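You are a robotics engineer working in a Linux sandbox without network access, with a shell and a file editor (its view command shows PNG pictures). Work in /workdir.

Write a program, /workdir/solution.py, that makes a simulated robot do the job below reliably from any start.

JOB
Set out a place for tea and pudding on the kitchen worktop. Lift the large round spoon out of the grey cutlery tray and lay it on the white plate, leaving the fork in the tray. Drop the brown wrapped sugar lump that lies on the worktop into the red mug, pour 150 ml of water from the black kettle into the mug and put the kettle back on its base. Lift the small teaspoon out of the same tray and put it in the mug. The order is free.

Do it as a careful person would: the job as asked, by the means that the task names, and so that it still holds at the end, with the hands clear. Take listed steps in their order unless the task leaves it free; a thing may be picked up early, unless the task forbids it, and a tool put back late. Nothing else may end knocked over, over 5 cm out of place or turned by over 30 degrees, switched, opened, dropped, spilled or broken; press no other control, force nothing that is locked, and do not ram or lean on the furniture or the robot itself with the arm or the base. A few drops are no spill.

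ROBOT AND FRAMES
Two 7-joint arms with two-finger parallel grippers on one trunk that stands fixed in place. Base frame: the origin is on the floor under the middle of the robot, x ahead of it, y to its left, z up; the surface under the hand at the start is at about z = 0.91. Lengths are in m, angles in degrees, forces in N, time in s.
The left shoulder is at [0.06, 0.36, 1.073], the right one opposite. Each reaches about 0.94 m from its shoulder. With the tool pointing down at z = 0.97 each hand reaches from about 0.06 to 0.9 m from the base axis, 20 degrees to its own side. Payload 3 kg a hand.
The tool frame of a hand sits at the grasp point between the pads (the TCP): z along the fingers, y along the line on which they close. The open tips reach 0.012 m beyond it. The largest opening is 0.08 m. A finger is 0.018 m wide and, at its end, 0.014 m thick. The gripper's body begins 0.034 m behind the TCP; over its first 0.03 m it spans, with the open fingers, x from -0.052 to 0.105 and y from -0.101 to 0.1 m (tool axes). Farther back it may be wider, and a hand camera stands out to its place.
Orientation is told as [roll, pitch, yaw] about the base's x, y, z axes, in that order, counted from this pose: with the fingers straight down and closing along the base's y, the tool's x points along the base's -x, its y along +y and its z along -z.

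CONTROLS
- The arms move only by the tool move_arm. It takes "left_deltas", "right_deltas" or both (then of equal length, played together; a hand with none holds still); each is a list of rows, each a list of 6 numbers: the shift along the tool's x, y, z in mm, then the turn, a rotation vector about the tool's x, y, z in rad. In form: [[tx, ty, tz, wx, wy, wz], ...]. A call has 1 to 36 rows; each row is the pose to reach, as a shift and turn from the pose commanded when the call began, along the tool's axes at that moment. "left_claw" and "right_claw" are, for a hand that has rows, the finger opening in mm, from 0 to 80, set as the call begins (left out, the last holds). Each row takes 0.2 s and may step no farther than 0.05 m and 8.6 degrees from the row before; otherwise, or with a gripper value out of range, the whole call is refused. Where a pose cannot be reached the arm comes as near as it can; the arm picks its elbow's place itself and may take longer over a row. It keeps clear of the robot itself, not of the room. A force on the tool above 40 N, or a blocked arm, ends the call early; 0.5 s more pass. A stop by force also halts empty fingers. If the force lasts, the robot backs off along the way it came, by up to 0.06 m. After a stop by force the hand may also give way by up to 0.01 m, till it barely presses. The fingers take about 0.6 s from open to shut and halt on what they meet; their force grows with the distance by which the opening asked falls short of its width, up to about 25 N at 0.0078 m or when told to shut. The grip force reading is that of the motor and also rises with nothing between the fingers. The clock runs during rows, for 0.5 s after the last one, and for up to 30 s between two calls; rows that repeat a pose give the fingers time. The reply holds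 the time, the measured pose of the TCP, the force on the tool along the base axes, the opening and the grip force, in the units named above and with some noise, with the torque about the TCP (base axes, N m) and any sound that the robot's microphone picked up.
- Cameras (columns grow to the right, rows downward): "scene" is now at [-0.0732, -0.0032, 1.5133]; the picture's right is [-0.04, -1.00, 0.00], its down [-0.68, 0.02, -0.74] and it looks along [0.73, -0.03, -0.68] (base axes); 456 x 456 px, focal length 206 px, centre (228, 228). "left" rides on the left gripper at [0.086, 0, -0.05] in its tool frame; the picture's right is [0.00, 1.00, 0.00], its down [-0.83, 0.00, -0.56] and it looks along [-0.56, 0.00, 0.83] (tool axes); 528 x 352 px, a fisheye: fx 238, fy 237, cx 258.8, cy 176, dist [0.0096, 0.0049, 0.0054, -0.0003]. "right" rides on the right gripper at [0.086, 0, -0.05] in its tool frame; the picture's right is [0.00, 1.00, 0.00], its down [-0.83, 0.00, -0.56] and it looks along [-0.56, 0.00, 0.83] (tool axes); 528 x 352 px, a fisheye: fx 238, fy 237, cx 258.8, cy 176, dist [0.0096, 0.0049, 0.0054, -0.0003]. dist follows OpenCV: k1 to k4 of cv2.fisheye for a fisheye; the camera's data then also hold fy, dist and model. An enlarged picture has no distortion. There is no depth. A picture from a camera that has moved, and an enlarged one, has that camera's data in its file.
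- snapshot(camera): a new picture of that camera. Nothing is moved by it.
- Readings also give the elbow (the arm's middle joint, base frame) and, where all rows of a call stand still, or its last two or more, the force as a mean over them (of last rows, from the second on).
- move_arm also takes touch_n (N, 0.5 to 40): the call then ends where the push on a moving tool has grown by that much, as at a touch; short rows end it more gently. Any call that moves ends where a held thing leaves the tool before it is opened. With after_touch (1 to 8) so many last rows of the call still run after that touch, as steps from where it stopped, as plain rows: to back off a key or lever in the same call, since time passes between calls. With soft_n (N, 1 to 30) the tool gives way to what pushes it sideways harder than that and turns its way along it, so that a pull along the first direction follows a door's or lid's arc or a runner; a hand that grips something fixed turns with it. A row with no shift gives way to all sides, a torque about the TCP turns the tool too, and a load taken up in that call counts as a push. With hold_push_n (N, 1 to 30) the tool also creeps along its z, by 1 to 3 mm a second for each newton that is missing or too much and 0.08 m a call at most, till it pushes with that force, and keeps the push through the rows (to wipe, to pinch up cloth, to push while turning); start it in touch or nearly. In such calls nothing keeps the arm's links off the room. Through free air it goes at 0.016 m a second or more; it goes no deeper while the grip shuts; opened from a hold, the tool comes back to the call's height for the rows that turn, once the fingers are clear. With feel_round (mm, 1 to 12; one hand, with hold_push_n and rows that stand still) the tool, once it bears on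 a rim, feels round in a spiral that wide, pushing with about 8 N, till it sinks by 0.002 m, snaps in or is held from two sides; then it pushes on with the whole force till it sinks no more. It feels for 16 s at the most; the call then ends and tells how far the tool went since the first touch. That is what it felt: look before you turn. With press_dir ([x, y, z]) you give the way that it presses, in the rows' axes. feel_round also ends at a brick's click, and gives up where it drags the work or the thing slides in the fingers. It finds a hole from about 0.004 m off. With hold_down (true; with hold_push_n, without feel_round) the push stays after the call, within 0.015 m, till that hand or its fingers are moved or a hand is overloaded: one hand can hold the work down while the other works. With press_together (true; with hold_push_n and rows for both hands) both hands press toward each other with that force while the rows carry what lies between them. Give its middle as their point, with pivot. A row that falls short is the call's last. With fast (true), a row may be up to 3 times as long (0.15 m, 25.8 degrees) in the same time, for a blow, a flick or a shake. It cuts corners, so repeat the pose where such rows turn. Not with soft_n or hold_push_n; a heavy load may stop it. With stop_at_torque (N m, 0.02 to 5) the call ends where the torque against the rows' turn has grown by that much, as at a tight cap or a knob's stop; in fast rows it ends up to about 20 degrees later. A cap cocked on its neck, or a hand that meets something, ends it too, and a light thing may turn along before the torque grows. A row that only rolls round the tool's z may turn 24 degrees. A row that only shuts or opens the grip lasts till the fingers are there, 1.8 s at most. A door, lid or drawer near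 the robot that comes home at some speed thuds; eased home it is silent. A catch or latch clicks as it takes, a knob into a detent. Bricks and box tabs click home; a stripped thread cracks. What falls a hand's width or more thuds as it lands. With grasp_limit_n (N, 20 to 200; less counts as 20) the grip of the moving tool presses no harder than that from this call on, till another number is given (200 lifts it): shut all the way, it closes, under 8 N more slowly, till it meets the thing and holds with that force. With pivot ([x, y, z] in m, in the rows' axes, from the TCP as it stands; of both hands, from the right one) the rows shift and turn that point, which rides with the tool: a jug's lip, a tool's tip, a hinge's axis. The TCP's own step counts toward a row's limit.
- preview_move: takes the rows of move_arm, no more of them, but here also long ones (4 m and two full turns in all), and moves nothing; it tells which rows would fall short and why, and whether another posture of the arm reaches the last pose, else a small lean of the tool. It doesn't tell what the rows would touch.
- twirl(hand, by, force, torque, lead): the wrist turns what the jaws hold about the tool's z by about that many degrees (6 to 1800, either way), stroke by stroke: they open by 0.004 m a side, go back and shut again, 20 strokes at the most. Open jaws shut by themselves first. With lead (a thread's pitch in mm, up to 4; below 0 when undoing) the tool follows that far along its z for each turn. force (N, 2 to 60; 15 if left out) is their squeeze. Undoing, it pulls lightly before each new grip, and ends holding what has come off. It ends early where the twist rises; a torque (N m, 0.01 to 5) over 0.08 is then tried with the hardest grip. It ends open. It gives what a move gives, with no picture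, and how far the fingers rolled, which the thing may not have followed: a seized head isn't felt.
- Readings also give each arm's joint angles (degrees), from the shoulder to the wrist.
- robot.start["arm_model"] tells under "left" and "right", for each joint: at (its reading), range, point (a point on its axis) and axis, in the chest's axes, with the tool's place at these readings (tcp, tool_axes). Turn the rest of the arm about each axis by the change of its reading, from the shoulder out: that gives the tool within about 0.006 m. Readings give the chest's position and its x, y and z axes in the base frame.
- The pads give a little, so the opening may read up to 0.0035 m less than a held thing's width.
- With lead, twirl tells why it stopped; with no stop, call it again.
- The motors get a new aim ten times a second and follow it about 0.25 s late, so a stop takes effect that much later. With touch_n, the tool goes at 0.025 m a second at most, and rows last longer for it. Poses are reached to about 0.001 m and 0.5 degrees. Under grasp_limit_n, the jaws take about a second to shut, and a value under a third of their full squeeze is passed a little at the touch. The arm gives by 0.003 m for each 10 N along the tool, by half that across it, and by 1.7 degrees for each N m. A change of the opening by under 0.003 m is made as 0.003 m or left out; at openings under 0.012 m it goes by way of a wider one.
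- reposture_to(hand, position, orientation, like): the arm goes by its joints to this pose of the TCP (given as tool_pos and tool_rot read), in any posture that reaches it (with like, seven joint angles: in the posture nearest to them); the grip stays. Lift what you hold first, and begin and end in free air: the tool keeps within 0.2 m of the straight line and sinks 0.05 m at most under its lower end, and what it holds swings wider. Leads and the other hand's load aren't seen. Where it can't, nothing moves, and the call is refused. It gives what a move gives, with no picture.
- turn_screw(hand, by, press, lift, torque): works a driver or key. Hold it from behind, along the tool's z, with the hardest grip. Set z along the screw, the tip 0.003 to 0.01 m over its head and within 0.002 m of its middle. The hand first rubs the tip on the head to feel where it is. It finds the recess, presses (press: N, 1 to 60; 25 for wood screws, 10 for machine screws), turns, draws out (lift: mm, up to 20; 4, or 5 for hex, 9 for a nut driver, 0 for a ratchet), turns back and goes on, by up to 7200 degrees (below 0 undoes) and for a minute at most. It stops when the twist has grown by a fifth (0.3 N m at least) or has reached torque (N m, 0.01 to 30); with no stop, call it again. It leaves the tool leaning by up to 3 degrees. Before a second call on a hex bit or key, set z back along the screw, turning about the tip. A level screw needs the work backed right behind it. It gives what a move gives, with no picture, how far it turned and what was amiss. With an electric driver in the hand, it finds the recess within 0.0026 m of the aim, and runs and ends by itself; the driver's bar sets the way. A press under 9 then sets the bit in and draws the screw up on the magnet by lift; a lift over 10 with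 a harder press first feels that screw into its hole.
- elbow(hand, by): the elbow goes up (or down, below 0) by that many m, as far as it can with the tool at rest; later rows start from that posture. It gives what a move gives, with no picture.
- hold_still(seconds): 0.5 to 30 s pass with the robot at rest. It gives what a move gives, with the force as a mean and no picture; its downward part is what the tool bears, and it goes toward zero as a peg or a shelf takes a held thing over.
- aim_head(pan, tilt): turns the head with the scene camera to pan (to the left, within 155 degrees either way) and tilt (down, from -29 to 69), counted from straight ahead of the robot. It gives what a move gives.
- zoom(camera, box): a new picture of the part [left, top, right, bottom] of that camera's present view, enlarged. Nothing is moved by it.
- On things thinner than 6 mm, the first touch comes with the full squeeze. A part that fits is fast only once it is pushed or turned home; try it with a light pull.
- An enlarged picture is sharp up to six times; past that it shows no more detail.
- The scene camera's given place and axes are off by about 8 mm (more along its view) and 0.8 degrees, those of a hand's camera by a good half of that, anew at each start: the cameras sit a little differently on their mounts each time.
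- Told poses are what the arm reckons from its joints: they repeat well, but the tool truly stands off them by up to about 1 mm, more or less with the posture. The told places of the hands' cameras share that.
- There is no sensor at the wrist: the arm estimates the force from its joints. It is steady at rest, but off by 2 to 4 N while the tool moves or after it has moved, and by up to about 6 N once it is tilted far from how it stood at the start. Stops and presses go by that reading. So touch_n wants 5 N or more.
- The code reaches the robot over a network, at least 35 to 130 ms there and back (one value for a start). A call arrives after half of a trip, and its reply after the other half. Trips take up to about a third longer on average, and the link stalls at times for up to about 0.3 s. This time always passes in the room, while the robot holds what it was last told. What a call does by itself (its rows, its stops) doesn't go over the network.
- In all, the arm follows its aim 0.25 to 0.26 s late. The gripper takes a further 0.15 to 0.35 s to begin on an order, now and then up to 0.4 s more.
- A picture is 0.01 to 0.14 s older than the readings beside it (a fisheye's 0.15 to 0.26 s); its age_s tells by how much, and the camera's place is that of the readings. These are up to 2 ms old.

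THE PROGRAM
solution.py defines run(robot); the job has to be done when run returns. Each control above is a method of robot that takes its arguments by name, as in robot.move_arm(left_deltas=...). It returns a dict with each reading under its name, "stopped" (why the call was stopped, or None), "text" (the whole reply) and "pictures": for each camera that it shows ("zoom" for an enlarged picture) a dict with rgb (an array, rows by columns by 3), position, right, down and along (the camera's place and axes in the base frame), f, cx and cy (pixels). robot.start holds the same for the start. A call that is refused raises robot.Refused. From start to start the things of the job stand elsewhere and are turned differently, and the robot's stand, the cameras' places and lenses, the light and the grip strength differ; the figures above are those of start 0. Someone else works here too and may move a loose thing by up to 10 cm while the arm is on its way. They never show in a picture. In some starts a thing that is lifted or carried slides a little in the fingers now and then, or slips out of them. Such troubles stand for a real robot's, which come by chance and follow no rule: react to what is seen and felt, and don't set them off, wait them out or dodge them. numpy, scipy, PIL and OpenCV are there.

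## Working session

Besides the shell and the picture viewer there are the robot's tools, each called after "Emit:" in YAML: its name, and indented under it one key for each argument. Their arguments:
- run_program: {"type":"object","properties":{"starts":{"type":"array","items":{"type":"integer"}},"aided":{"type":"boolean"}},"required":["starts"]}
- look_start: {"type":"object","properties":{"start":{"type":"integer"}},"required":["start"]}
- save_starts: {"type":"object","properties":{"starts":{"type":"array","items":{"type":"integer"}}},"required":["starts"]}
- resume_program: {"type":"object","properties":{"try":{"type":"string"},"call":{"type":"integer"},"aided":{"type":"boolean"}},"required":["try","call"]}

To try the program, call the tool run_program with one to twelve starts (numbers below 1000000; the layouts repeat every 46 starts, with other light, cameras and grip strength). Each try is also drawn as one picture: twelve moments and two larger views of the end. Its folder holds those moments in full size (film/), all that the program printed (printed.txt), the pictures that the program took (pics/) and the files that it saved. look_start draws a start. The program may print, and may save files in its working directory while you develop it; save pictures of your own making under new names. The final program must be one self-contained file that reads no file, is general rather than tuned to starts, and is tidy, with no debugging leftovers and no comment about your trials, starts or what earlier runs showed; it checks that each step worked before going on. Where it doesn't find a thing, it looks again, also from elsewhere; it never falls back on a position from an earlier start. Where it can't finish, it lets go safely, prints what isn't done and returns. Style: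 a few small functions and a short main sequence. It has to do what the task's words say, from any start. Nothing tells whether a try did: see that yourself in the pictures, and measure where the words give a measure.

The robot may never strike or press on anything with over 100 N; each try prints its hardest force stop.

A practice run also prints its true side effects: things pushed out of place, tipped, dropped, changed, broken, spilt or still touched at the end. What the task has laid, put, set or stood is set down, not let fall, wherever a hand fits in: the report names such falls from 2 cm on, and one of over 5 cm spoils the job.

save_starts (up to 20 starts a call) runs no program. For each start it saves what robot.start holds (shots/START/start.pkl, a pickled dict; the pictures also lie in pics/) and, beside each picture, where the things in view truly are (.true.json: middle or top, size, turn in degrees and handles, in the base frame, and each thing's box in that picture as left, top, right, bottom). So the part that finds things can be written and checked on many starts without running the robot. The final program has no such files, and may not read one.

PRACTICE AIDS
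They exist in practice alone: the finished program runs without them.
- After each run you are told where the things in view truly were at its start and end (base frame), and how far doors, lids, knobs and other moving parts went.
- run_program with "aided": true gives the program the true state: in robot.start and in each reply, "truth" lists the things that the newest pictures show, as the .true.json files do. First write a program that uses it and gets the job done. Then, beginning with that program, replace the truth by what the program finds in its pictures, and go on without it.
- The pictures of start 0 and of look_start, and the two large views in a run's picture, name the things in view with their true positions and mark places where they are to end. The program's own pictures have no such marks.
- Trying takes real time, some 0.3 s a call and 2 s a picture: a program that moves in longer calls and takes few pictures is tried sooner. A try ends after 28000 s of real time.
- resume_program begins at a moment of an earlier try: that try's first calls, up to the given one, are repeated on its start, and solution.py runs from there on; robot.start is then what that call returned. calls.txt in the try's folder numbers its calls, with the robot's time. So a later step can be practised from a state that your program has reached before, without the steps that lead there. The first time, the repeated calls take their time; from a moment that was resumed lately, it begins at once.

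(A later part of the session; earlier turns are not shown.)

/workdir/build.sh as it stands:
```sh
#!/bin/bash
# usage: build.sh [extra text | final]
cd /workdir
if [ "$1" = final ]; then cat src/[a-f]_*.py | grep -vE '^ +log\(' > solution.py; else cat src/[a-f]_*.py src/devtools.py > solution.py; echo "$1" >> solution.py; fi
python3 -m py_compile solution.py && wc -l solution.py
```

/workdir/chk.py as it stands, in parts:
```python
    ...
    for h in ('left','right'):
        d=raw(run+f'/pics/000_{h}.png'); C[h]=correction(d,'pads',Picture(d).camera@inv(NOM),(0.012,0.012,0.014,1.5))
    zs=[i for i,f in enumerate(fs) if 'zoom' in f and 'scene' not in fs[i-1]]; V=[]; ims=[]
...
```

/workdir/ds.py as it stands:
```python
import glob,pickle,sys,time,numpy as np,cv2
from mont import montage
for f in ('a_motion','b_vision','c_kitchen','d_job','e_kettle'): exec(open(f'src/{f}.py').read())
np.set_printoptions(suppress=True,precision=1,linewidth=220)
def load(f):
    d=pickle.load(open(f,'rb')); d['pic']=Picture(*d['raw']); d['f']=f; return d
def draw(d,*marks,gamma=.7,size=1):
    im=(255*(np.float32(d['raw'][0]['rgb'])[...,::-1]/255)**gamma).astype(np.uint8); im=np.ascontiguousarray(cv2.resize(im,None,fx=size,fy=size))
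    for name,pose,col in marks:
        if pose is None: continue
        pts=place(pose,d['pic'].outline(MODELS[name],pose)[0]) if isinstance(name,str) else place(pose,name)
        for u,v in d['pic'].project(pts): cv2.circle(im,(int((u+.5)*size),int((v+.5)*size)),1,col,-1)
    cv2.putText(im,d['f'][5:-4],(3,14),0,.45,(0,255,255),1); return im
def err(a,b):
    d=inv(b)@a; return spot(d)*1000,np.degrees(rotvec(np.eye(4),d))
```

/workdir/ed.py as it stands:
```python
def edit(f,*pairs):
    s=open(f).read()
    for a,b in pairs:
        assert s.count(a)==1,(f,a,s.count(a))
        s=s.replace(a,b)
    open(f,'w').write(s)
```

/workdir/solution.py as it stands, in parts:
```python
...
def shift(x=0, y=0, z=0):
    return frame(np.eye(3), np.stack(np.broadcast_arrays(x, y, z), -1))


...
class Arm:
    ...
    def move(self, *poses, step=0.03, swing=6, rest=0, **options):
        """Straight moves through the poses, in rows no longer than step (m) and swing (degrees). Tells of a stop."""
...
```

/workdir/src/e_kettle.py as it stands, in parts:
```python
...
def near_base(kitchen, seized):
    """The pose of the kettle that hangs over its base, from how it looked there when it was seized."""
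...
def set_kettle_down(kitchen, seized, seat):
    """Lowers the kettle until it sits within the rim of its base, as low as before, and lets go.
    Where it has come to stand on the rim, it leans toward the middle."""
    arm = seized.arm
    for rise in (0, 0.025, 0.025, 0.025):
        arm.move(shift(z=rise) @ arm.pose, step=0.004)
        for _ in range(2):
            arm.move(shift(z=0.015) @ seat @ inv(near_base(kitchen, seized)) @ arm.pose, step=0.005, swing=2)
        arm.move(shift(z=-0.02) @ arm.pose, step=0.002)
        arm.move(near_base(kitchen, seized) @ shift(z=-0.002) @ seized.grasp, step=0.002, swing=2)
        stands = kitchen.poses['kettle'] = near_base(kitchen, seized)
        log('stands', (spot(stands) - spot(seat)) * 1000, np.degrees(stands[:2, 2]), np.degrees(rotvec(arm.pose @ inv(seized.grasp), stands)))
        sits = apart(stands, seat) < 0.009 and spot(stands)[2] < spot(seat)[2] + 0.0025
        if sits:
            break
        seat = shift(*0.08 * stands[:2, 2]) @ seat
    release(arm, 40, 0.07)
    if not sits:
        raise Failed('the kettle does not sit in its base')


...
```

```bash
cd /workdir && PYTHONPATH=. python3 - <<'E'
from ed import edit
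edit('src/e_kettle.py',
("arm.move(near_base(kitchen, seized) @ shift(z=-0.002) @ seized.grasp, step=0.002, swing=2)",
 "arm.move(near_base(kitchen, seized) @ seized.grasp, step=0.002, swing=2, touch_n=14)"))
E
./build.sh final && cp solution.py mine/final_v4.py && diff mine/final_v3.py mine/final_v4.py; grep -n "log(" solution.py; awk 'length>140' solution.py | wc -l
```

```text
1340 solution.py
1236c1236,1237
<     """Lowers the kettle onto its base until it stands there as it did before, and lets go."""
---
>     """Lowers the kettle until it sits within the rim of its base, as low as before, and lets go.
>     Where it has come to stand on the rim, it leans toward the middle."""
1238c1239
<     for rise in (0, 0.02, 0.02):
---
>     for rise in (0, 0.025, 0.025, 0.025):
1243,1244c1244,1247
<         kitchen.poses['kettle'] = near_base(kitchen, seized)
<         if np.linalg.norm(spot(kitchen.poses['kettle']) - spot(seat)) < 0.009:
---
>         arm.move(near_base(kitchen, seized) @ seized.grasp, step=0.002, swing=2, touch_n=14)
>         stands = kitchen.poses['kettle'] = near_base(kitchen, seized)
>         sits = apart(stands, seat) < 0.009 and spot(stands)[2] < spot(seat)[2] + 0.0025
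>         if sits:
1246c1249
<     arm.move(shift(z=-0.004) @ arm.pose)
---
>         seat = shift(*0.08 * stands[:2, 2]) @ seat
1247a1251,1252
>     if not sits:
>         raise Failed('the kettle does not sit in its base')
1275,1277c1280,1281
<     arm, seat = seized.arm, seized.stood
<     if apart(seat, poses['base']) > 0.015:
<         seat = frame(seat[:3, :3], spot(poses['base']))
---
>     arm, off = seized.arm, (spot(poses['base']) - spot(seized.stood))[:2]
>     seat = shift(*off * (0.5 if np.linalg.norm(off) < 0.015 else 1)) @ seized.stood
491:        r, g, b = np.moveaxis(np.log(self.rgb + 12), -1, 0)
855:    most, usual = np.nanpercentile(np.log(r / g), (97, 50))
1190:    blue = np.where(shown & (g > 0.5 * np.nanpercentile(g[shown], 90)), np.log(b / r), np.nan)
1
```

Emit:
run_program:
  starts: [334,335,336,337,338,339,340,341,342,343,344,345]

```text
start 334: the program ran to its end; ended at 818 s after 435 calls; force stops 0; side effects: none; picture: runs/061_start334/film.png
truly, at the start (base frame, m): spoon middle [0.4, 0.125, 0.917], turned 0.0 degrees; side plate middle [0.311, -0.089, 0.921], turned -8.0 degrees; wrapped sugar lump middle [0.371, -0.448, 0.916], turned 84.0 degrees; mug middle [0.418, -0.273, 0.956], turned 32.0 degrees; kettle middle [0.666, -0.164, 1.03], turned -78.0 degrees; teaspoon middle [0.4, 0.215, 0.917], turned 0.0 degrees; kettle lid middle [0.661, -0.139, 1.136], turned to -0.0 degrees (shut 0.0, open 82.0); kettle switch middle [0.58, -0.207, 0.948], turned to 0.0 degrees (shut 0.0, open 14.0); spoon tray middle [0.4, 0.18, 0.925], turned 90.0 degrees
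truly, at the end (base frame, m): spoon middle [0.299, -0.09, 0.934], turned 63.0 degrees; side plate middle [0.311, -0.089, 0.921], turned -8.0 degrees; mug middle [0.414, -0.27, 0.956], turned 33.0 degrees; kettle middle [0.635, -0.118, 1.03], turned 150.0 degrees; teaspoon middle [0.396, -0.289, 0.97], turned 87.0 degrees; tap lever middle [0.623, 0.526, 1.064], turned to -0.0 degrees (shut 0.0, open 28.0); dish cloth middle [0.608, 0.605, 0.997], its own corners [[0.633, 0.57, 0.944], [0.598, 0.656, 0.957], [0.579, 0.651, 0.958], [0.611, 0.564, 0.945]], 20% lying open; kettle lid middle [0.657, -0.131, 1.136], turned to -0.0 degrees (shut 0.0, open 82.0); fork middle [0.4, 0.265, 0.917], turned 0.0 degrees
truly, parts that move: kettle lid turns from 0 (shut) to 82 (open) degrees: -0 at the start, -0 to -0 on the way, -0 at the end; kettle switch turns from 0 (shut) to 14 (open) degrees: 0 at the start, 0 to 0 on the way, 0 at the end; tap lever turns from 0 (shut) to 28 (open) degrees: -0 at the start, -0 to -0 on the way, -0 at the end; cutlery drawer slides from 0 (shut) to 420 (open) mm: 0 at the start, 0 to 0 on the way, 0 at the end; portion drawer slides from 0 (shut) to 420 (open) mm: 0 at the start, 0 to 0 on the way, 0 at the end; fridge door turns from 0 (shut) to 105 (open) degrees: 0 at the start, 0 to 0 on the way, 0 at the end; glass cupboard door turns from 0 (shut) to 95 (open) degrees: 0 at the start, 0 to 0 on the way, 0 at the end; dishwasher door turns from 0 (shut) to 89 (open) degrees: 0 at the start, 0 to 0 on the way, 0 at the end
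the fingers missed the sugar

start 335: the program ran to its end; ended at 691 s after 392 calls; force stops 0; side effects: none; picture: runs/061_start335/film.png
truly, at the start (base frame, m): spoon middle [0.5, 0.025, 0.917], turned 0.0 degrees; side plate middle [0.513, -0.158, 0.921], turned 87.0 degrees; wrapped sugar lump middle [0.448, -0.489, 0.916], turned 121.0 degrees; mug middle [0.412, -0.376, 0.956], turned 87.0 degrees; kettle middle [0.766, -0.264, 1.03], turned -78.0 degrees; teaspoon middle [0.5, 0.115, 0.917], turned 0.0 degrees; kettle lid middle [0.761, -0.239, 1.136], turned to -0.0 degrees (shut 0.0, open 82.0); spoon tray middle [0.5, 0.08, 0.925], turned 90.0 degrees
truly, at the end (base frame, m): spoon middle [0.507, -0.149, 0.934], turned -51.0 degrees; side plate middle [0.513, -0.158, 0.921], turned 87.0 degrees; mug middle [0.412, -0.379, 0.956], turned 88.0 degrees; kettle middle [0.729, -0.223, 1.03], turned 158.0 degrees; teaspoon middle [0.403, -0.396, 0.971], turned -16.0 degrees; tap lever middle [0.723, 0.426, 1.064], turned to -0.0 degrees (shut 0.0, open 28.0); dish cloth middle [0.708, 0.505, 0.997], its own corners [[0.733, 0.47, 0.944], [0.698, 0.556, 0.957], [0.679, 0.551, 0.958], [0.711, 0.464, 0.945]], 20% lying open
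truly, parts that move: kettle lid turns from 0 (shut) to 82 (open) degrees: -0 at the start, -0 to -0 on the way, -0 at the end; tap lever turns from 0 (shut) to 28 (open) degrees: -0 at the start, -0 to -0 on the way, -0 at the end; kettle switch turns from 0 (shut) to 14 (open) degrees: 0 at the start, 0 to 0 on the way, 0 at the end; cutlery drawer slides from 0 (shut) to 420 (open) mm: 0 at the start, 0 to 0 on the way, 0 at the end; portion drawer slides from 0 (shut) to 420 (open) mm: 0 at the start, 0 to 0 on the way, 0 at the end; dishwasher start key slides from 0 (shut) to 3 (open) mm: -0 at the start, -0 to -0 on the way, -0 at the end; dishwasher power key slides from 0 (shut) to 3 (open) mm: -0 at the start, -0 to -0 on the way, -0 at the end; dishwasher rinse key slides from 0 (shut) to 3 (open) mm: -0 at the start, -0 to -0 on the way, -0 at the end
stopped in row 5 (left hand): the held thing left the tool; the commanded pose is now the measured one

start 336: the program ran to its end; ended at 638 s after 340 calls; force stops 0; side effects: none; picture: runs/061_start336/film.png
truly, at the start (base frame, m): spoon middle [0.5, 0.125, 0.917], turned 0.0 degrees; side plate middle [0.46, -0.06, 0.921], turned 0.0 degrees; wrapped sugar lump middle [0.531, -0.247, 0.916], turned -62.0 degrees; mug middle [0.385, -0.247, 0.956], turned -12.0 degrees; kettle middle [0.766, -0.164, 1.03], turned -78.0 degrees; teaspoon middle [0.5, 0.215, 0.917], turned 0.0 degrees; kettle lid middle [0.761, -0.139, 1.136], turned to -0.0 degrees (shut 0.0, open 82.0); kettle switch middle [0.68, -0.207, 0.948], turned to 0.0 degrees (shut 0.0, open 14.0); spoon tray middle [0.5, 0.18, 0.925], turned 90.0 degrees
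truly, at the end (base frame, m): spoon middle [0.462, -0.051, 0.934], turned -106.0 degrees; side plate middle [0.46, -0.06, 0.921], turned 0.0 degrees; mug middle [0.387, -0.246, 0.956], turned -6.0 degrees; kettle middle [0.737, -0.114, 1.03], turned 133.0 degrees; kettle base top [0.76, -0.135, 0.927], turned 0.0 degrees; teaspoon middle [0.361, -0.251, 0.971], turned 33.0 degrees; tap lever middle [0.723, 0.526, 1.064], turned to -0.0 degrees (shut 0.0, open 28.0)
truly, parts that move: kettle lid turns from 0 (shut) to 82 (open) degrees: -0 at the start, -0 to -0 on the way, -0 at the end; kettle switch turns from 0 (shut) to 14 (open) degrees: 0 at the start, 0 to 0 on the way, 0 at the end; tap lever turns from 0 (shut) to 28 (open) degrees: -0 at the start, -0 to -0 on the way, -0 at the end; cutlery drawer slides from 0 (shut) to 420 (open) mm: 0 at the start, 0 to 0 on the way, 0 at the end; portion drawer slides from 0 (shut) to 420 (open) mm: 0 at the start, 0 to 0 on the way, 0 at the end; dishwasher rinse key slides from 0 (shut) to 3 (open) mm: -0 at the start, -0 to -0 on the way, -0 at the end; dishwasher quick key slides from 0 (shut) to 3 (open) mm: -0 at the start, -0 to -0 on the way, -0 at the end; dishwasher power key slides from 0 (shut) to 3 (open) mm: -0 at the start, -0 to -0 on the way, -0 at the end

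start 337: the program ran to its end; ended at 623 s after 344 calls; force stops 0; side effects: none; picture: runs/061_start337/film.png
truly, at the start (base frame, m): spoon middle [0.55, 0.175, 0.917], turned 0.0 degrees; side plate middle [0.475, -0.003, 0.921], turned 175.0 degrees; wrapped sugar lump middle [0.582, -0.34, 0.916], turned -112.0 degrees; mug middle [0.614, -0.184, 0.956], turned -146.0 degrees; kettle middle [0.816, -0.114, 1.03], turned -78.0 degrees; teaspoon middle [0.55, 0.265, 0.917], turned 0.0 degrees; spoon tray middle [0.55, 0.23, 0.925], turned 90.0 degrees; fork middle [0.55, 0.315, 0.917], turned 0.0 degrees; kettle lid middle [0.811, -0.089, 1.136], turned to -0.0 degrees (shut 0.0, open 82.0); kettle switch middle [0.73, -0.157, 0.948], turned to 0.0 degrees (shut 0.0, open 14.0)
truly, at the end (base frame, m): spoon middle [0.466, -0.011, 0.934], turned 65.0 degrees; side plate middle [0.475, -0.003, 0.921], turned 175.0 degrees; mug middle [0.613, -0.179, 0.956], turned -153.0 degrees; kettle middle [0.782, -0.067, 1.03], turned 145.0 degrees; kettle base top [0.81, -0.085, 0.927], turned 0.0 degrees; teaspoon middle [0.622, -0.165, 0.971], turned -39.0 degrees; dishwasher power key middle [0.398, 0.443, 0.835], slid to -0.0 (shut 0.0, open 0.003)
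truly, parts that move: kettle lid turns from 0 (shut) to 82 (open) degrees: -0 at the start, -0 to -0 on the way, -0 at the end; kettle switch turns from 0 (shut) to 14 (open) degrees: 0 at the start, 0 to 0 on the way, 0 at the end; dishwasher power key slides from 0 (shut) to 3 (open) mm: -0 at the start, -0 to -0 on the way, -0 at the end; cutlery drawer slides from 0 (shut) to 420 (open) mm: 0 at the start, 0 to 0 on the way, 0 at the end; portion drawer slides from 0 (shut) to 420 (open) mm: 0 at the start, 0 to 0 on the way, 0 at the end; dishwasher start key slides from 0 (shut) to 3 (open) mm: -0 at the start, -0 to -0 on the way, -0 at the end; dishwasher rinse key slides from 0 (shut) to 3 (open) mm: -0 at the start, -0 to -0 on the way, -0 at the end; dishwasher quick key slides from 0 (shut) to 3 (open) mm: -0 at the start, -0 to -0 on the way, -0 at the end

start 338: the program ran to its end; ended at 709 s after 359 calls; force stops 0; side effects: none; picture: runs/061_start338/film.png
truly, at the start (base frame, m): spoon middle [0.6, 0.325, 0.917], turned 0.0 degrees; side plate middle [0.602, 0.149, 0.921], turned 89.0 degrees; wrapped sugar lump middle [0.599, -0.289, 0.916], turned 167.0 degrees; mug middle [0.674, -0.116, 0.956], turned 70.0 degrees; kettle middle [0.866, 0.036, 1.03], turned -78.0 degrees; teaspoon middle [0.6, 0.415, 0.917], turned 0.0 degrees; kettle lid middle [0.861, 0.061, 1.136], turned to -0.0 degrees (shut 0.0, open 82.0); spoon tray middle [0.6, 0.38, 0.925], turned 90.0 degrees; kettle switch middle [0.78, -0.007, 0.948], turned to 0.0 degrees (shut 0.0, open 14.0); fork middle [0.6, 0.465, 0.917], turned 0.0 degrees; kettle base middle [0.86, 0.065, 0.921], turned -78.0 degrees
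truly, at the end (base frame, m): spoon middle [0.598, 0.134, 0.933], turned 83.0 degrees; side plate middle [0.602, 0.149, 0.921], turned 89.0 degrees; mug middle [0.667, -0.113, 0.956], turned 78.0 degrees; kettle middle [0.83, 0.06, 1.03], turned -170.0 degrees; teaspoon middle [0.665, -0.14, 0.97], turned 97.0 degrees
truly, parts that move: kettle lid turns from 0 (shut) to 82 (open) degrees: -0 at the start, -0 to -0 on the way, -0 at the end; kettle switch turns from 0 (shut) to 14 (open) degrees: 0 at the start, 0 to 0 on the way, 0 at the end; cutlery drawer slides from 0 (shut) to 420 (open) mm: 0 at the start, 0 to 0 on the way, 0 at the end; drinks cupboard door turns from 0 (shut) to 105 (open) degrees: 0 at the start, 0 to 0 on the way, 0 at the end; portion drawer slides from 0 (shut) to 420 (open) mm: 0 at the start, 0 to 0 on the way, 0 at the end; dishwasher start key slides from 0 (shut) to 3 (open) mm: -0 at the start, -0 to -0 on the way, -0 at the end; dishwasher rinse key slides from 0 (shut) to 3 (open) mm: -0 at the start, -0 to -0 on the way, -0 at the end; dishwasher quick key slides from 0 (shut) to 3 (open) mm: -0 at the start, -0 to -0 on the way, -0 at the end

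start 339: the program ran to its end; ended at 684 s after 368 calls; force stops 0; side effects: none; picture: runs/061_start339/film.png
truly, at the start (base frame, m): spoon middle [0.5, 0.025, 0.917], turned 0.0 degrees; side plate middle [0.5, -0.188, 0.921], turned -7.0 degrees; wrapped sugar lump middle [0.629, -0.492, 0.916], turned -127.0 degrees; mug middle [0.456, -0.57, 0.956], turned 179.0 degrees; kettle middle [0.766, -0.264, 1.03], turned -78.0 degrees; teaspoon middle [0.5, 0.115, 0.917], turned 0.0 degrees; kettle lid middle [0.761, -0.239, 1.136], turned to -0.0 degrees (shut 0.0, open 82.0); spoon tray middle [0.5, 0.08, 0.925], turned 90.0 degrees
truly, at the end (base frame, m): spoon middle [0.508, -0.17, 0.933], turned -116.0 degrees; side plate middle [0.5, -0.188, 0.921], turned -7.0 degrees; mug middle [0.459, -0.542, 0.956], turned 175.0 degrees; kettle middle [0.729, -0.225, 1.03], turned 162.0 degrees; teaspoon middle [0.471, -0.537, 0.971], turned -33.0 degrees; tap lever middle [0.723, 0.426, 1.064], turned to -0.0 degrees (shut 0.0, open 28.0); dish cloth middle [0.708, 0.505, 0.997], its own corners [[0.733, 0.47, 0.944], [0.698, 0.556, 0.957], [0.679, 0.551, 0.958], [0.711, 0.464, 0.945]], 20% lying open
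truly, parts that move: kettle lid turns from 0 (shut) to 82 (open) degrees: -0 at the start, -0 to -0 on the way, -0 at the end; tap lever turns from 0 (shut) to 28 (open) degrees: -0 at the start, -0 to -0 on the way, -0 at the end; kettle switch turns from 0 (shut) to 14 (open) degrees: 0 at the start, 0 to 0 on the way, 0 at the end; cutlery drawer slides from 0 (shut) to 420 (open) mm: 0 at the start, 0 to 0 on the way, 0 at the end; portion drawer slides from 0 (shut) to 420 (open) mm: 0 at the start, 0 to 0 on the way, 0 at the end; fridge door turns from 0 (shut) to 105 (open) degrees: 0 at the start, 0 to 0 on the way, 0 at the end; dishwasher start key slides from 0 (shut) to 3 (open) mm: -0 at the start, -0 to -0 on the way, -0 at the end; dishwasher rinse key slides from 0 (shut) to 3 (open) mm: -0 at the start, -0 to -0 on the way, -0 at the end
the sugar has been moved

start 340: the program ran to its end; ended at 721 s after 401 calls; force stops 0; side effects: none; picture: runs/061_start340/film.png
truly, at the start (base frame, m): spoon middle [0.6, 0.225, 0.917], turned 0.0 degrees; side plate middle [0.632, 0.041, 0.921], turned 77.0 degrees; wrapped sugar lump middle [0.671, -0.308, 0.916], turned -35.0 degrees; mug middle [0.542, -0.175, 0.956], turned -7.0 degrees; kettle middle [0.866, -0.064, 1.03], turned -78.0 degrees; teaspoon middle [0.6, 0.315, 0.917], turned 0.0 degrees; spoon tray middle [0.6, 0.28, 0.925], turned 90.0 degrees; fork middle [0.6, 0.365, 0.917], turned 0.0 degrees
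truly, at the end (base frame, m): spoon middle [0.619, 0.05, 0.933], turned -51.0 degrees; side plate middle [0.632, 0.041, 0.921], turned 77.0 degrees; mug middle [0.537, -0.173, 0.956], turned -5.0 degrees; kettle middle [0.831, -0.023, 1.03], turned 150.0 degrees; kettle base top [0.861, -0.035, 0.927], turned 0.0 degrees; teaspoon middle [0.52, -0.181, 0.97], turned 99.0 degrees
truly, parts that move: drinks cupboard door turns from 0 (shut) to 105 (open) degrees: 0 at the start, 0 to 0 on the way, 0 at the end; kettle switch turns from 0 (shut) to 14 (open) degrees: 0 at the start, 0 to 0 on the way, 0 at the end; kettle lid turns from 0 (shut) to 82 (open) degrees: -0 at the start, -0 to -0 on the way, -0 at the end; cutlery drawer slides from 0 (shut) to 420 (open) mm: 0 at the start, 0 to 0 on the way, 0 at the end; portion drawer slides from 0 (shut) to 420 (open) mm: 0 at the start, 0 to 0 on the way, 0 at the end; dishwasher start key slides from 0 (shut) to 3 (open) mm: -0 at the start, -0 to -0 on the way, -0 at the end; dishwasher rinse key slides from 0 (shut) to 3 (open) mm: -0 at the start, -0 to -0 on the way, -0 at the end; dishwasher quick key slides from 0 (shut) to 3 (open) mm: -0 at the start, -0 to -0 on the way, -0 at the end
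the kettle does not sit in its base

start 341: the program ran to its end; ended at 678 s after 356 calls; force stops 0; side effects: none; picture: runs/061_start341/film.png
truly, at the start (base frame, m): spoon middle [0.6, 0.225, 0.917], turned 0.0 degrees; side plate middle [0.601, 0.041, 0.921], turned -17.0 degrees; wrapped sugar lump middle [0.744, -0.323, 0.916], turned -81.0 degrees; mug middle [0.672, -0.225, 0.956], turned -171.0 degrees; kettle middle [0.866, -0.064, 1.03], turned -78.0 degrees; teaspoon middle [0.6, 0.315, 0.917], turned 0.0 degrees; spoon tray middle [0.6, 0.28, 0.925], turned 90.0 degrees; fork middle [0.6, 0.365, 0.917], turned 0.0 degrees; kettle lid middle [0.861, -0.039, 1.136], turned to -0.0 degrees (shut 0.0, open 82.0)
truly, at the end (base frame, m): spoon middle [0.601, 0.051, 0.934], turned -95.0 degrees; side plate middle [0.601, 0.041, 0.921], turned -17.0 degrees; mug middle [0.672, -0.228, 0.956], turned -166.0 degrees; kettle middle [0.833, -0.02, 1.03], turned 146.0 degrees; teaspoon middle [0.691, -0.233, 0.971], turned 79.0 degrees
truly, parts that move: kettle lid turns from 0 (shut) to 82 (open) degrees: -0 at the start, -0 to -0 on the way, -0 at the end; drinks cupboard door turns from 0 (shut) to 105 (open) degrees: 0 at the start, 0 to 0 on the way, 0 at the end; kettle switch turns from 0 (shut) to 14 (open) degrees: 0 at the start, 0 to 0 on the way, 0 at the end; dishwasher start key slides from 0 (shut) to 3 (open) mm: -0 at the start, -0 to -0 on the way, -0 at the end; cutlery drawer slides from 0 (shut) to 420 (open) mm: 0 at the start, 0 to 0 on the way, 0 at the end; portion drawer slides from 0 (shut) to 420 (open) mm: 0 at the start, 0 to 0 on the way, 0 at the end; dishwasher rinse key slides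 from 0 (shut) to 3 (open) mm: -0 at the start, -0 to -0 on the way, -0 at the end; dishwasher quick key slides from 0 (shut) to 3 (open) mm: -0 at the start, -0 to -0 on the way, -0 at the end

start 342: the program ran to its end; ended at 910 s after 487 calls; force stops 1, the hardest at 40 N; side effects: none; picture: runs/061_start342/film.png
truly, at the start (base frame, m): spoon middle [0.6, 0.275, 0.917], turned 0.0 degrees; side plate middle [0.588, 0.087, 0.921], turned -21.0 degrees; wrapped sugar lump middle [0.446, -0.318, 0.916], turned -162.0 degrees; mug middle [0.618, -0.265, 0.956], turned -179.0 degrees; kettle middle [0.866, -0.014, 1.03], turned -78.0 degrees; teaspoon middle [0.6, 0.365, 0.917], turned 0.0 degrees; spoon tray middle [0.6, 0.33, 0.925], turned 90.0 degrees; kettle lid middle [0.861, 0.011, 1.136], turned to -0.0 degrees (shut 0.0, open 82.0); fork middle [0.6, 0.415, 0.917], turned 0.0 degrees; kettle switch middle [0.78, -0.057, 0.948], turned to 0.0 degrees (shut 0.0, open 14.0)
truly, at the end (base frame, m): spoon middle [0.587, 0.098, 0.934], turned -98.0 degrees; side plate middle [0.588, 0.087, 0.921], turned -21.0 degrees; mug middle [0.622, -0.264, 0.956], turned -173.0 degrees; kettle middle [0.835, 0.028, 1.03], turned 147.0 degrees; kettle base top [0.86, 0.015, 0.927], turned 0.0 degrees; teaspoon middle [0.644, -0.272, 0.971], turned 87.0 degrees
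truly, parts that move: kettle lid turns from 0 (shut) to 82 (open) degrees: -0 at the start, -0 to -0 on the way, -0 at the end; kettle switch turns from 0 (shut) to 14 (open) degrees: 0 at the start, 0 to 0 on the way, 0 at the end; plate cupboard door turns from 0 (shut) to 95 (open) degrees: 0 at the start, 0 to 0 on the way, 0 at the end; drinks cupboard door turns from 0 (shut) to 105 (open) degrees: 0 at the start, 0 to 0 on the way, 0 at the end; cutlery drawer slides from 0 (shut) to 420 (open) mm: 0 at the start, 0 to 0 on the way, 0 at the end; portion drawer slides from 0 (shut) to 420 (open) mm: 0 at the start, 0 to 0 on the way, 0 at the end; dishwasher start key slides from 0 (shut) to 3 (open) mm: -0 at the start, -0 to -0 on the way, -0 at the end; dishwasher rinse key slides from 0 (shut) to 3 (open) mm: -0 at the start, -0 to -0 on the way, -0 at the end
stopped in row 1 (right hand): the force on the tool passed its limit at 40 N (the readings are from after the stop); the commanded pose is now the measured one
the kettle does not sit in its base

start 343: the program ran to its end; ended at 663 s after 370 calls; force stops 0; side effects: none; picture: runs/061_start343/film.png
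truly, at the start (base frame, m): spoon middle [0.45, 0.175, 0.917], turned 0.0 degrees; side plate middle [0.401, -0.014, 0.921], turned 71.0 degrees; wrapped sugar lump middle [0.614, -0.307, 0.916], turned -75.0 degrees; mug middle [0.373, -0.226, 0.956], turned -176.0 degrees; kettle middle [0.716, -0.114, 1.03], turned -78.0 degrees; teaspoon middle [0.45, 0.265, 0.917], turned 0.0 degrees; kettle lid middle [0.711, -0.089, 1.136], turned to -0.0 degrees (shut 0.0, open 82.0); kettle switch middle [0.63, -0.157, 0.948], turned to 0.0 degrees (shut 0.0, open 14.0); spoon tray middle [0.45, 0.23, 0.925], turned 90.0 degrees; fork middle [0.45, 0.315, 0.917], turned 0.0 degrees; kettle base middle [0.71, -0.085, 0.921], turned -78.0 degrees; cutlery drawer middle [0.498, -0.19, 0.797], slid to 0.0 (shut 0.0, open 0.42)
truly, at the end (base frame, m): spoon middle [0.404, -0.002, 0.934], turned -108.0 degrees; side plate middle [0.401, -0.014, 0.921], turned 71.0 degrees; mug middle [0.375, -0.227, 0.956], turned -180.0 degrees; kettle middle [0.681, -0.074, 1.03], turned 158.0 degrees; kettle base top [0.71, -0.085, 0.927], turned 0.0 degrees; teaspoon middle [0.384, -0.228, 0.971], turned -9.0 degrees; tap lever middle [0.673, 0.576, 1.064], turned to -0.0 degrees (shut 0.0, open 28.0); kettle lid middle [0.705, -0.084, 1.136], turned to -0.0 degrees (shut 0.0, open 82.0); dish cloth middle [0.658, 0.655, 0.997], its own corners [[0.683, 0.62, 0.944], [0.648, 0.706, 0.957], [0.629, 0.701, 0.958], [0.661, 0.614, 0.945]], 20% lying open; fork middle [0.45, 0.315, 0.917], turned 0.0 degrees
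truly, parts that move: kettle lid turns from 0 (shut) to 82 (open) degrees: -0 at the start, -0 to -0 on the way, -0 at the end; kettle switch turns from 0 (shut) to 14 (open) degrees: 0 at the start, 0 to 0 on the way, 0 at the end; cutlery drawer slides from 0 (shut) to 420 (open) mm: 0 at the start, 0 to 0 on the way, 0 at the end; tap lever turns from 0 (shut) to 28 (open) degrees: -0 at the start, -0 to -0 on the way, -0 at the end; portion drawer slides from 0 (shut) to 420 (open) mm: 0 at the start, 0 to 0 on the way, 0 at the end; dishwasher door turns from 0 (shut) to 89 (open) degrees: 0 at the start, 0 to 0 on the way, 0 at the end
the teaspoon has been moved

start 344: the program ran to its end; ended at 662 s after 360 calls; force stops 0; side effects: none; picture: runs/061_start344/film.png
truly, at the start (base frame, m): spoon middle [0.55, 0.175, 0.917], turned 0.0 degrees; side plate middle [0.551, -0.02, 0.921], turned -120.0 degrees; wrapped sugar lump middle [0.642, -0.229, 0.916], turned -38.0 degrees; mug middle [0.434, -0.343, 0.956], turned 106.0 degrees; kettle middle [0.816, -0.114, 1.03], turned -78.0 degrees; teaspoon middle [0.55, 0.265, 0.917], turned 0.0 degrees; kettle lid middle [0.811, -0.089, 1.136], turned to -0.0 degrees (shut 0.0, open 82.0); spoon tray middle [0.55, 0.23, 0.925], turned 90.0 degrees; fork middle [0.55, 0.315, 0.917], turned 0.0 degrees; kettle switch middle [0.73, -0.157, 0.948], turned to 0.0 degrees (shut 0.0, open 14.0)
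truly, at the end (base frame, m): spoon middle [0.548, -0.013, 0.935], turned -109.0 degrees; side plate middle [0.551, -0.02, 0.921], turned -120.0 degrees; mug middle [0.434, -0.343, 0.956], turned 108.0 degrees; kettle middle [0.781, -0.072, 1.03], turned 162.0 degrees; kettle base top [0.81, -0.085, 0.927], turned 0.0 degrees; teaspoon middle [0.434, -0.353, 0.971], turned -40.0 degrees
truly, parts that move: kettle lid turns from 0 (shut) to 82 (open) degrees: -0 at the start, -0 to -0 on the way, -0 at the end; kettle switch turns from 0 (shut) to 14 (open) degrees: 0 at the start, 0 to 0 on the way, 0 at the end; cutlery drawer slides from 0 (shut) to 420 (open) mm: 0 at the start, 0 to 0 on the way, 0 at the end; portion drawer slides from 0 (shut) to 420 (open) mm: 0 at the start, 0 to 0 on the way, 0 at the end; dishwasher start key slides from 0 (shut) to 3 (open) mm: -0 at the start, -0 to -0 on the way, -0 at the end; dishwasher rinse key slides from 0 (shut) to 3 (open) mm: -0 at the start, -0 to -0 on the way, -0 at the end; dishwasher quick key slides from 0 (shut) to 3 (open) mm: -0 at the start, -0 to -0 on the way, -0 at the end; dishwasher eco key slides from 0 (shut) to 3 (open) mm: -0 at the start, -0 to -0 on the way, -0 at the end

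start 345: the program ran to its end; ended at 744 s after 408 calls; force stops 0; side effects: none; picture: runs/061_start345/film.png
truly, at the start (base frame, m): spoon middle [0.65, 0.275, 0.917], turned 0.0 degrees; side plate middle [0.685, 0.023, 0.921], turned 98.0 degrees; wrapped sugar lump middle [0.516, -0.09, 0.916], turned -93.0 degrees; mug middle [0.621, -0.282, 0.956], turned -98.0 degrees; kettle middle [0.916, -0.014, 1.03], turned -78.0 degrees; teaspoon middle [0.65, 0.365, 0.917], turned 0.0 degrees; spoon tray middle [0.65, 0.33, 0.925], turned 90.0 degrees; kettle lid middle [0.911, 0.011, 1.136], turned to -0.0 degrees (shut 0.0, open 82.0); fork middle [0.65, 0.415, 0.917], turned 0.0 degrees; kettle switch middle [0.83, -0.057, 0.948], turned to 0.0 degrees (shut 0.0, open 14.0)
truly, at the end (base frame, m): spoon middle [0.684, 0.029, 0.935], turned -104.0 degrees; side plate middle [0.685, 0.023, 0.921], turned 97.0 degrees; mug middle [0.622, -0.281, 0.956], turned -92.0 degrees; kettle middle [0.88, 0.025, 1.03], turned 158.0 degrees; teaspoon middle [0.618, -0.274, 0.972], turned 75.0 degrees
truly, parts that move: kettle lid turns from 0 (shut) to 82 (open) degrees: -0 at the start, -0 to -0 on the way, -0 at the end; kettle switch turns from 0 (shut) to 14 (open) degrees: 0 at the start, 0 to 0 on the way, 0 at the end; drinks cupboard door turns from 0 (shut) to 105 (open) degrees: 0 at the start, 0 to 0 on the way, 0 at the end; cutlery drawer slides from 0 (shut) to 420 (open) mm: 0 at the start, 0 to 0 on the way, 0 at the end; portion drawer slides from 0 (shut) to 420 (open) mm: 0 at the start, 0 to 0 on the way, 0 at the end; dishwasher start key slides from 0 (shut) to 3 (open) mm: -0 at the start, -0 to -0 on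 the way, -0 at the end; dishwasher rinse key slides from 0 (shut) to 3 (open) mm: -0 at the start, -0 to -0 on the way, -0 at the end; dishwasher quick key slides from 0 (shut) to 3 (open) mm: -0 at the start, -0 to -0 on the way, -0 at the end
```

```bash
cd /workdir && export OMP_NUM_THREADS=1 OPENBLAS_NUM_THREADS=1 && sed -i 's/(0.012,0.012,0.014,1.5)/(0.014,0.014,0.02,2)/' chk.py && python3 chk.py 061; for s in 334 335 340 342; do echo == $s; cat runs/061_start$s/printed.txt; ls runs/061_start$s/pics | grep png | sed 's/.png//' | tr '\n' ' '; echo; done; grep -v -E "hold_still|snapshot|zoom|reposture_to$|move_arm$" runs/061_start342/calls.txt
```

```text
runs/061_start334 [90, 124, 141, 154] 10 dips
runs/061_start335 [86, 120, 141, 152] 10 dips
runs/061_start336 [105, 126, 141, 150] 11 dips
runs/061_start337 [86, 126, 135, 149] 10 dips
runs/061_start338 [64, 98, 132, 149] 10 dips
runs/061_start339 [0, 0, 0, 0] 10 dips
runs/061_start340 [83, 117, 135, 150] 10 dips
runs/061_start341 [66, 103, 132, 149] 9 dips
runs/061_start342 [98, 126, 143, 150] 10 dips
runs/061_start343 [73, 105, 130, 145] 10 dips
runs/061_start344 [77, 107, 133, 149] 12 dips
runs/061_start345 [96, 133, 145, 154] 10 dips
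== 334
the fingers missed the sugar
000_left 000_right 000_scene 002_left 004_right 006_scene 014_scene 016_scene 017_zoom 024_right 030_right 034_right 041_right 049_right 054_right 069_left 096_right 101_right 115_right 121_right 128_scene 129_zoom 140_right 144_right 149_right 151_right 152_zoom 157_right 160_right 161_zoom 166_right 168_right 169_zoom 175_right 177_right 178_zoom 184_right 186_right 187_zoom 192_right 195_right 196_zoom 201_right 203_right 204_zoom 210_right 212_right 213_zoom 218_right 220_right 221_zoom 227_right 229_right 230_zoom 237_right 240_right 244_right 247_right 253_right 257_right 262_scene 263_zoom 268_right 284_left 287_left 303_right 309_scene 310_zoom 315_right 332_left 335_left 342_left 360_right 365_scene 366_zoom 372_left 384_right 387_right 394_right 403_right 407_scene 408_zoom 413_right 418_right 421_right 426_right 434_right 439_scene 440_zoom 445_left 451_left 454_left 461_left 475_right 
== 335
stopped in row 5 (left hand): the held thing left the tool; the commanded pose is now the measured one
000_left 000_right 000_scene 002_left 004_right 006_scene 013_scene 015_scene 016_zoom 020_right 026_right 030_right 037_right 045_right 050_right 055_right 079_left 088_right 104_right 108_right 122_right 128_right 133_scene 134_zoom 144_right 147_right 152_right 154_right 155_zoom 161_right 163_right 164_zoom 169_right 171_right 172_zoom 178_right 180_right 181_zoom 187_right 189_right 190_zoom 196_right 198_right 199_zoom 204_right 206_right 207_zoom 213_right 215_right 216_zoom 222_right 224_right 225_zoom 230_right 232_right 233_zoom 240_right 243_right 247_right 250_right 256_right 261_right 265_scene 266_zoom 270_right 276_right 279_right 285_right 291_right 294_scene 295_zoom 300_left 312_right 315_right 321_right 331_right 334_scene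 335_zoom 339_right 344_right 347_right 352_right 360_right 363_scene 364_zoom 369_left 374_left 377_left 391_right 395_scene 396_zoom 401_left 406_left 409_left 416_left 429_right 
== 340
the kettle does not sit in its base
000_left 000_right 000_scene 002_left 004_right 006_scene 014_scene 016_scene 017_zoom 024_right 030_right 034_right 041_right 048_right 052_right 057_right 082_left 093_right 105_right 110_right 118_scene 119_zoom 131_right 134_right 139_right 141_right 142_zoom 148_right 150_right 151_zoom 157_right 159_right 160_zoom 165_right 168_right 169_zoom 174_right 176_right 177_zoom 183_right 185_right 186_zoom 192_right 194_right 195_zoom 200_right 203_right 204_zoom 209_right 211_right 212_zoom 218_right 220_right 221_zoom 228_right 231_right 235_right 238_right 241_right 245_right 249_right 252_right 255_right 258_right 263_right 266_right 269_right 272_right 276_right 279_right 287_right 292_right 301_scene 302_zoom 308_right 316_right 320_right 325_right 331_right 338_scene 339_zoom 343_left 350_left 353_left 360_left 372_right 377_scene 378_zoom 384_right 389_right 392_right 398_right 405_right 411_scene 412_zoom 416_left 421_left 424_left 431_left 440_left 
== 342
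stopped in row 1 (right hand): the force on the tool passed its limit at 40 N (the readings are from after the stop); the commanded pose is now the measured one
the kettle does not sit in its base
000_left 000_right 000_scene 002_left 004_right 006_scene 020_scene 022_scene 023_zoom 031_right 037_right 041_right 048_right 055_right 059_right 064_right 091_left 102_right 121_left 133_right 140_scene 141_zoom 161_scene 162_zoom 168_right 173_right 178_right 192_right 196_right 204_scene 205_zoom 220_right 223_right 228_right 230_right 231_zoom 236_right 238_right 239_zoom 245_right 247_right 248_zoom 253_right 255_right 256_zoom 262_right 264_right 265_zoom 270_right 273_right 274_zoom 279_right 281_right 282_zoom 288_right 290_right 291_zoom 296_right 298_right 299_zoom 304_right 307_right 308_zoom 314_right 317_right 321_right 325_right 328_right 331_right 335_right 338_right 341_right 344_right 349_right 352_right 355_right 358_right 362_right 365_right 373_right 377_right 384_scene 385_zoom 393_right 403_left 406_left 411_left 417_left 421_scene 422_zoom 426_left 432_left 435_left 442_left 455_right 460_scene 461_zoom 467_right 475_left 478_left 484_left 497_right 503_scene 504_zoom 508_left 513_left 516_left 522_left 531_left 
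```

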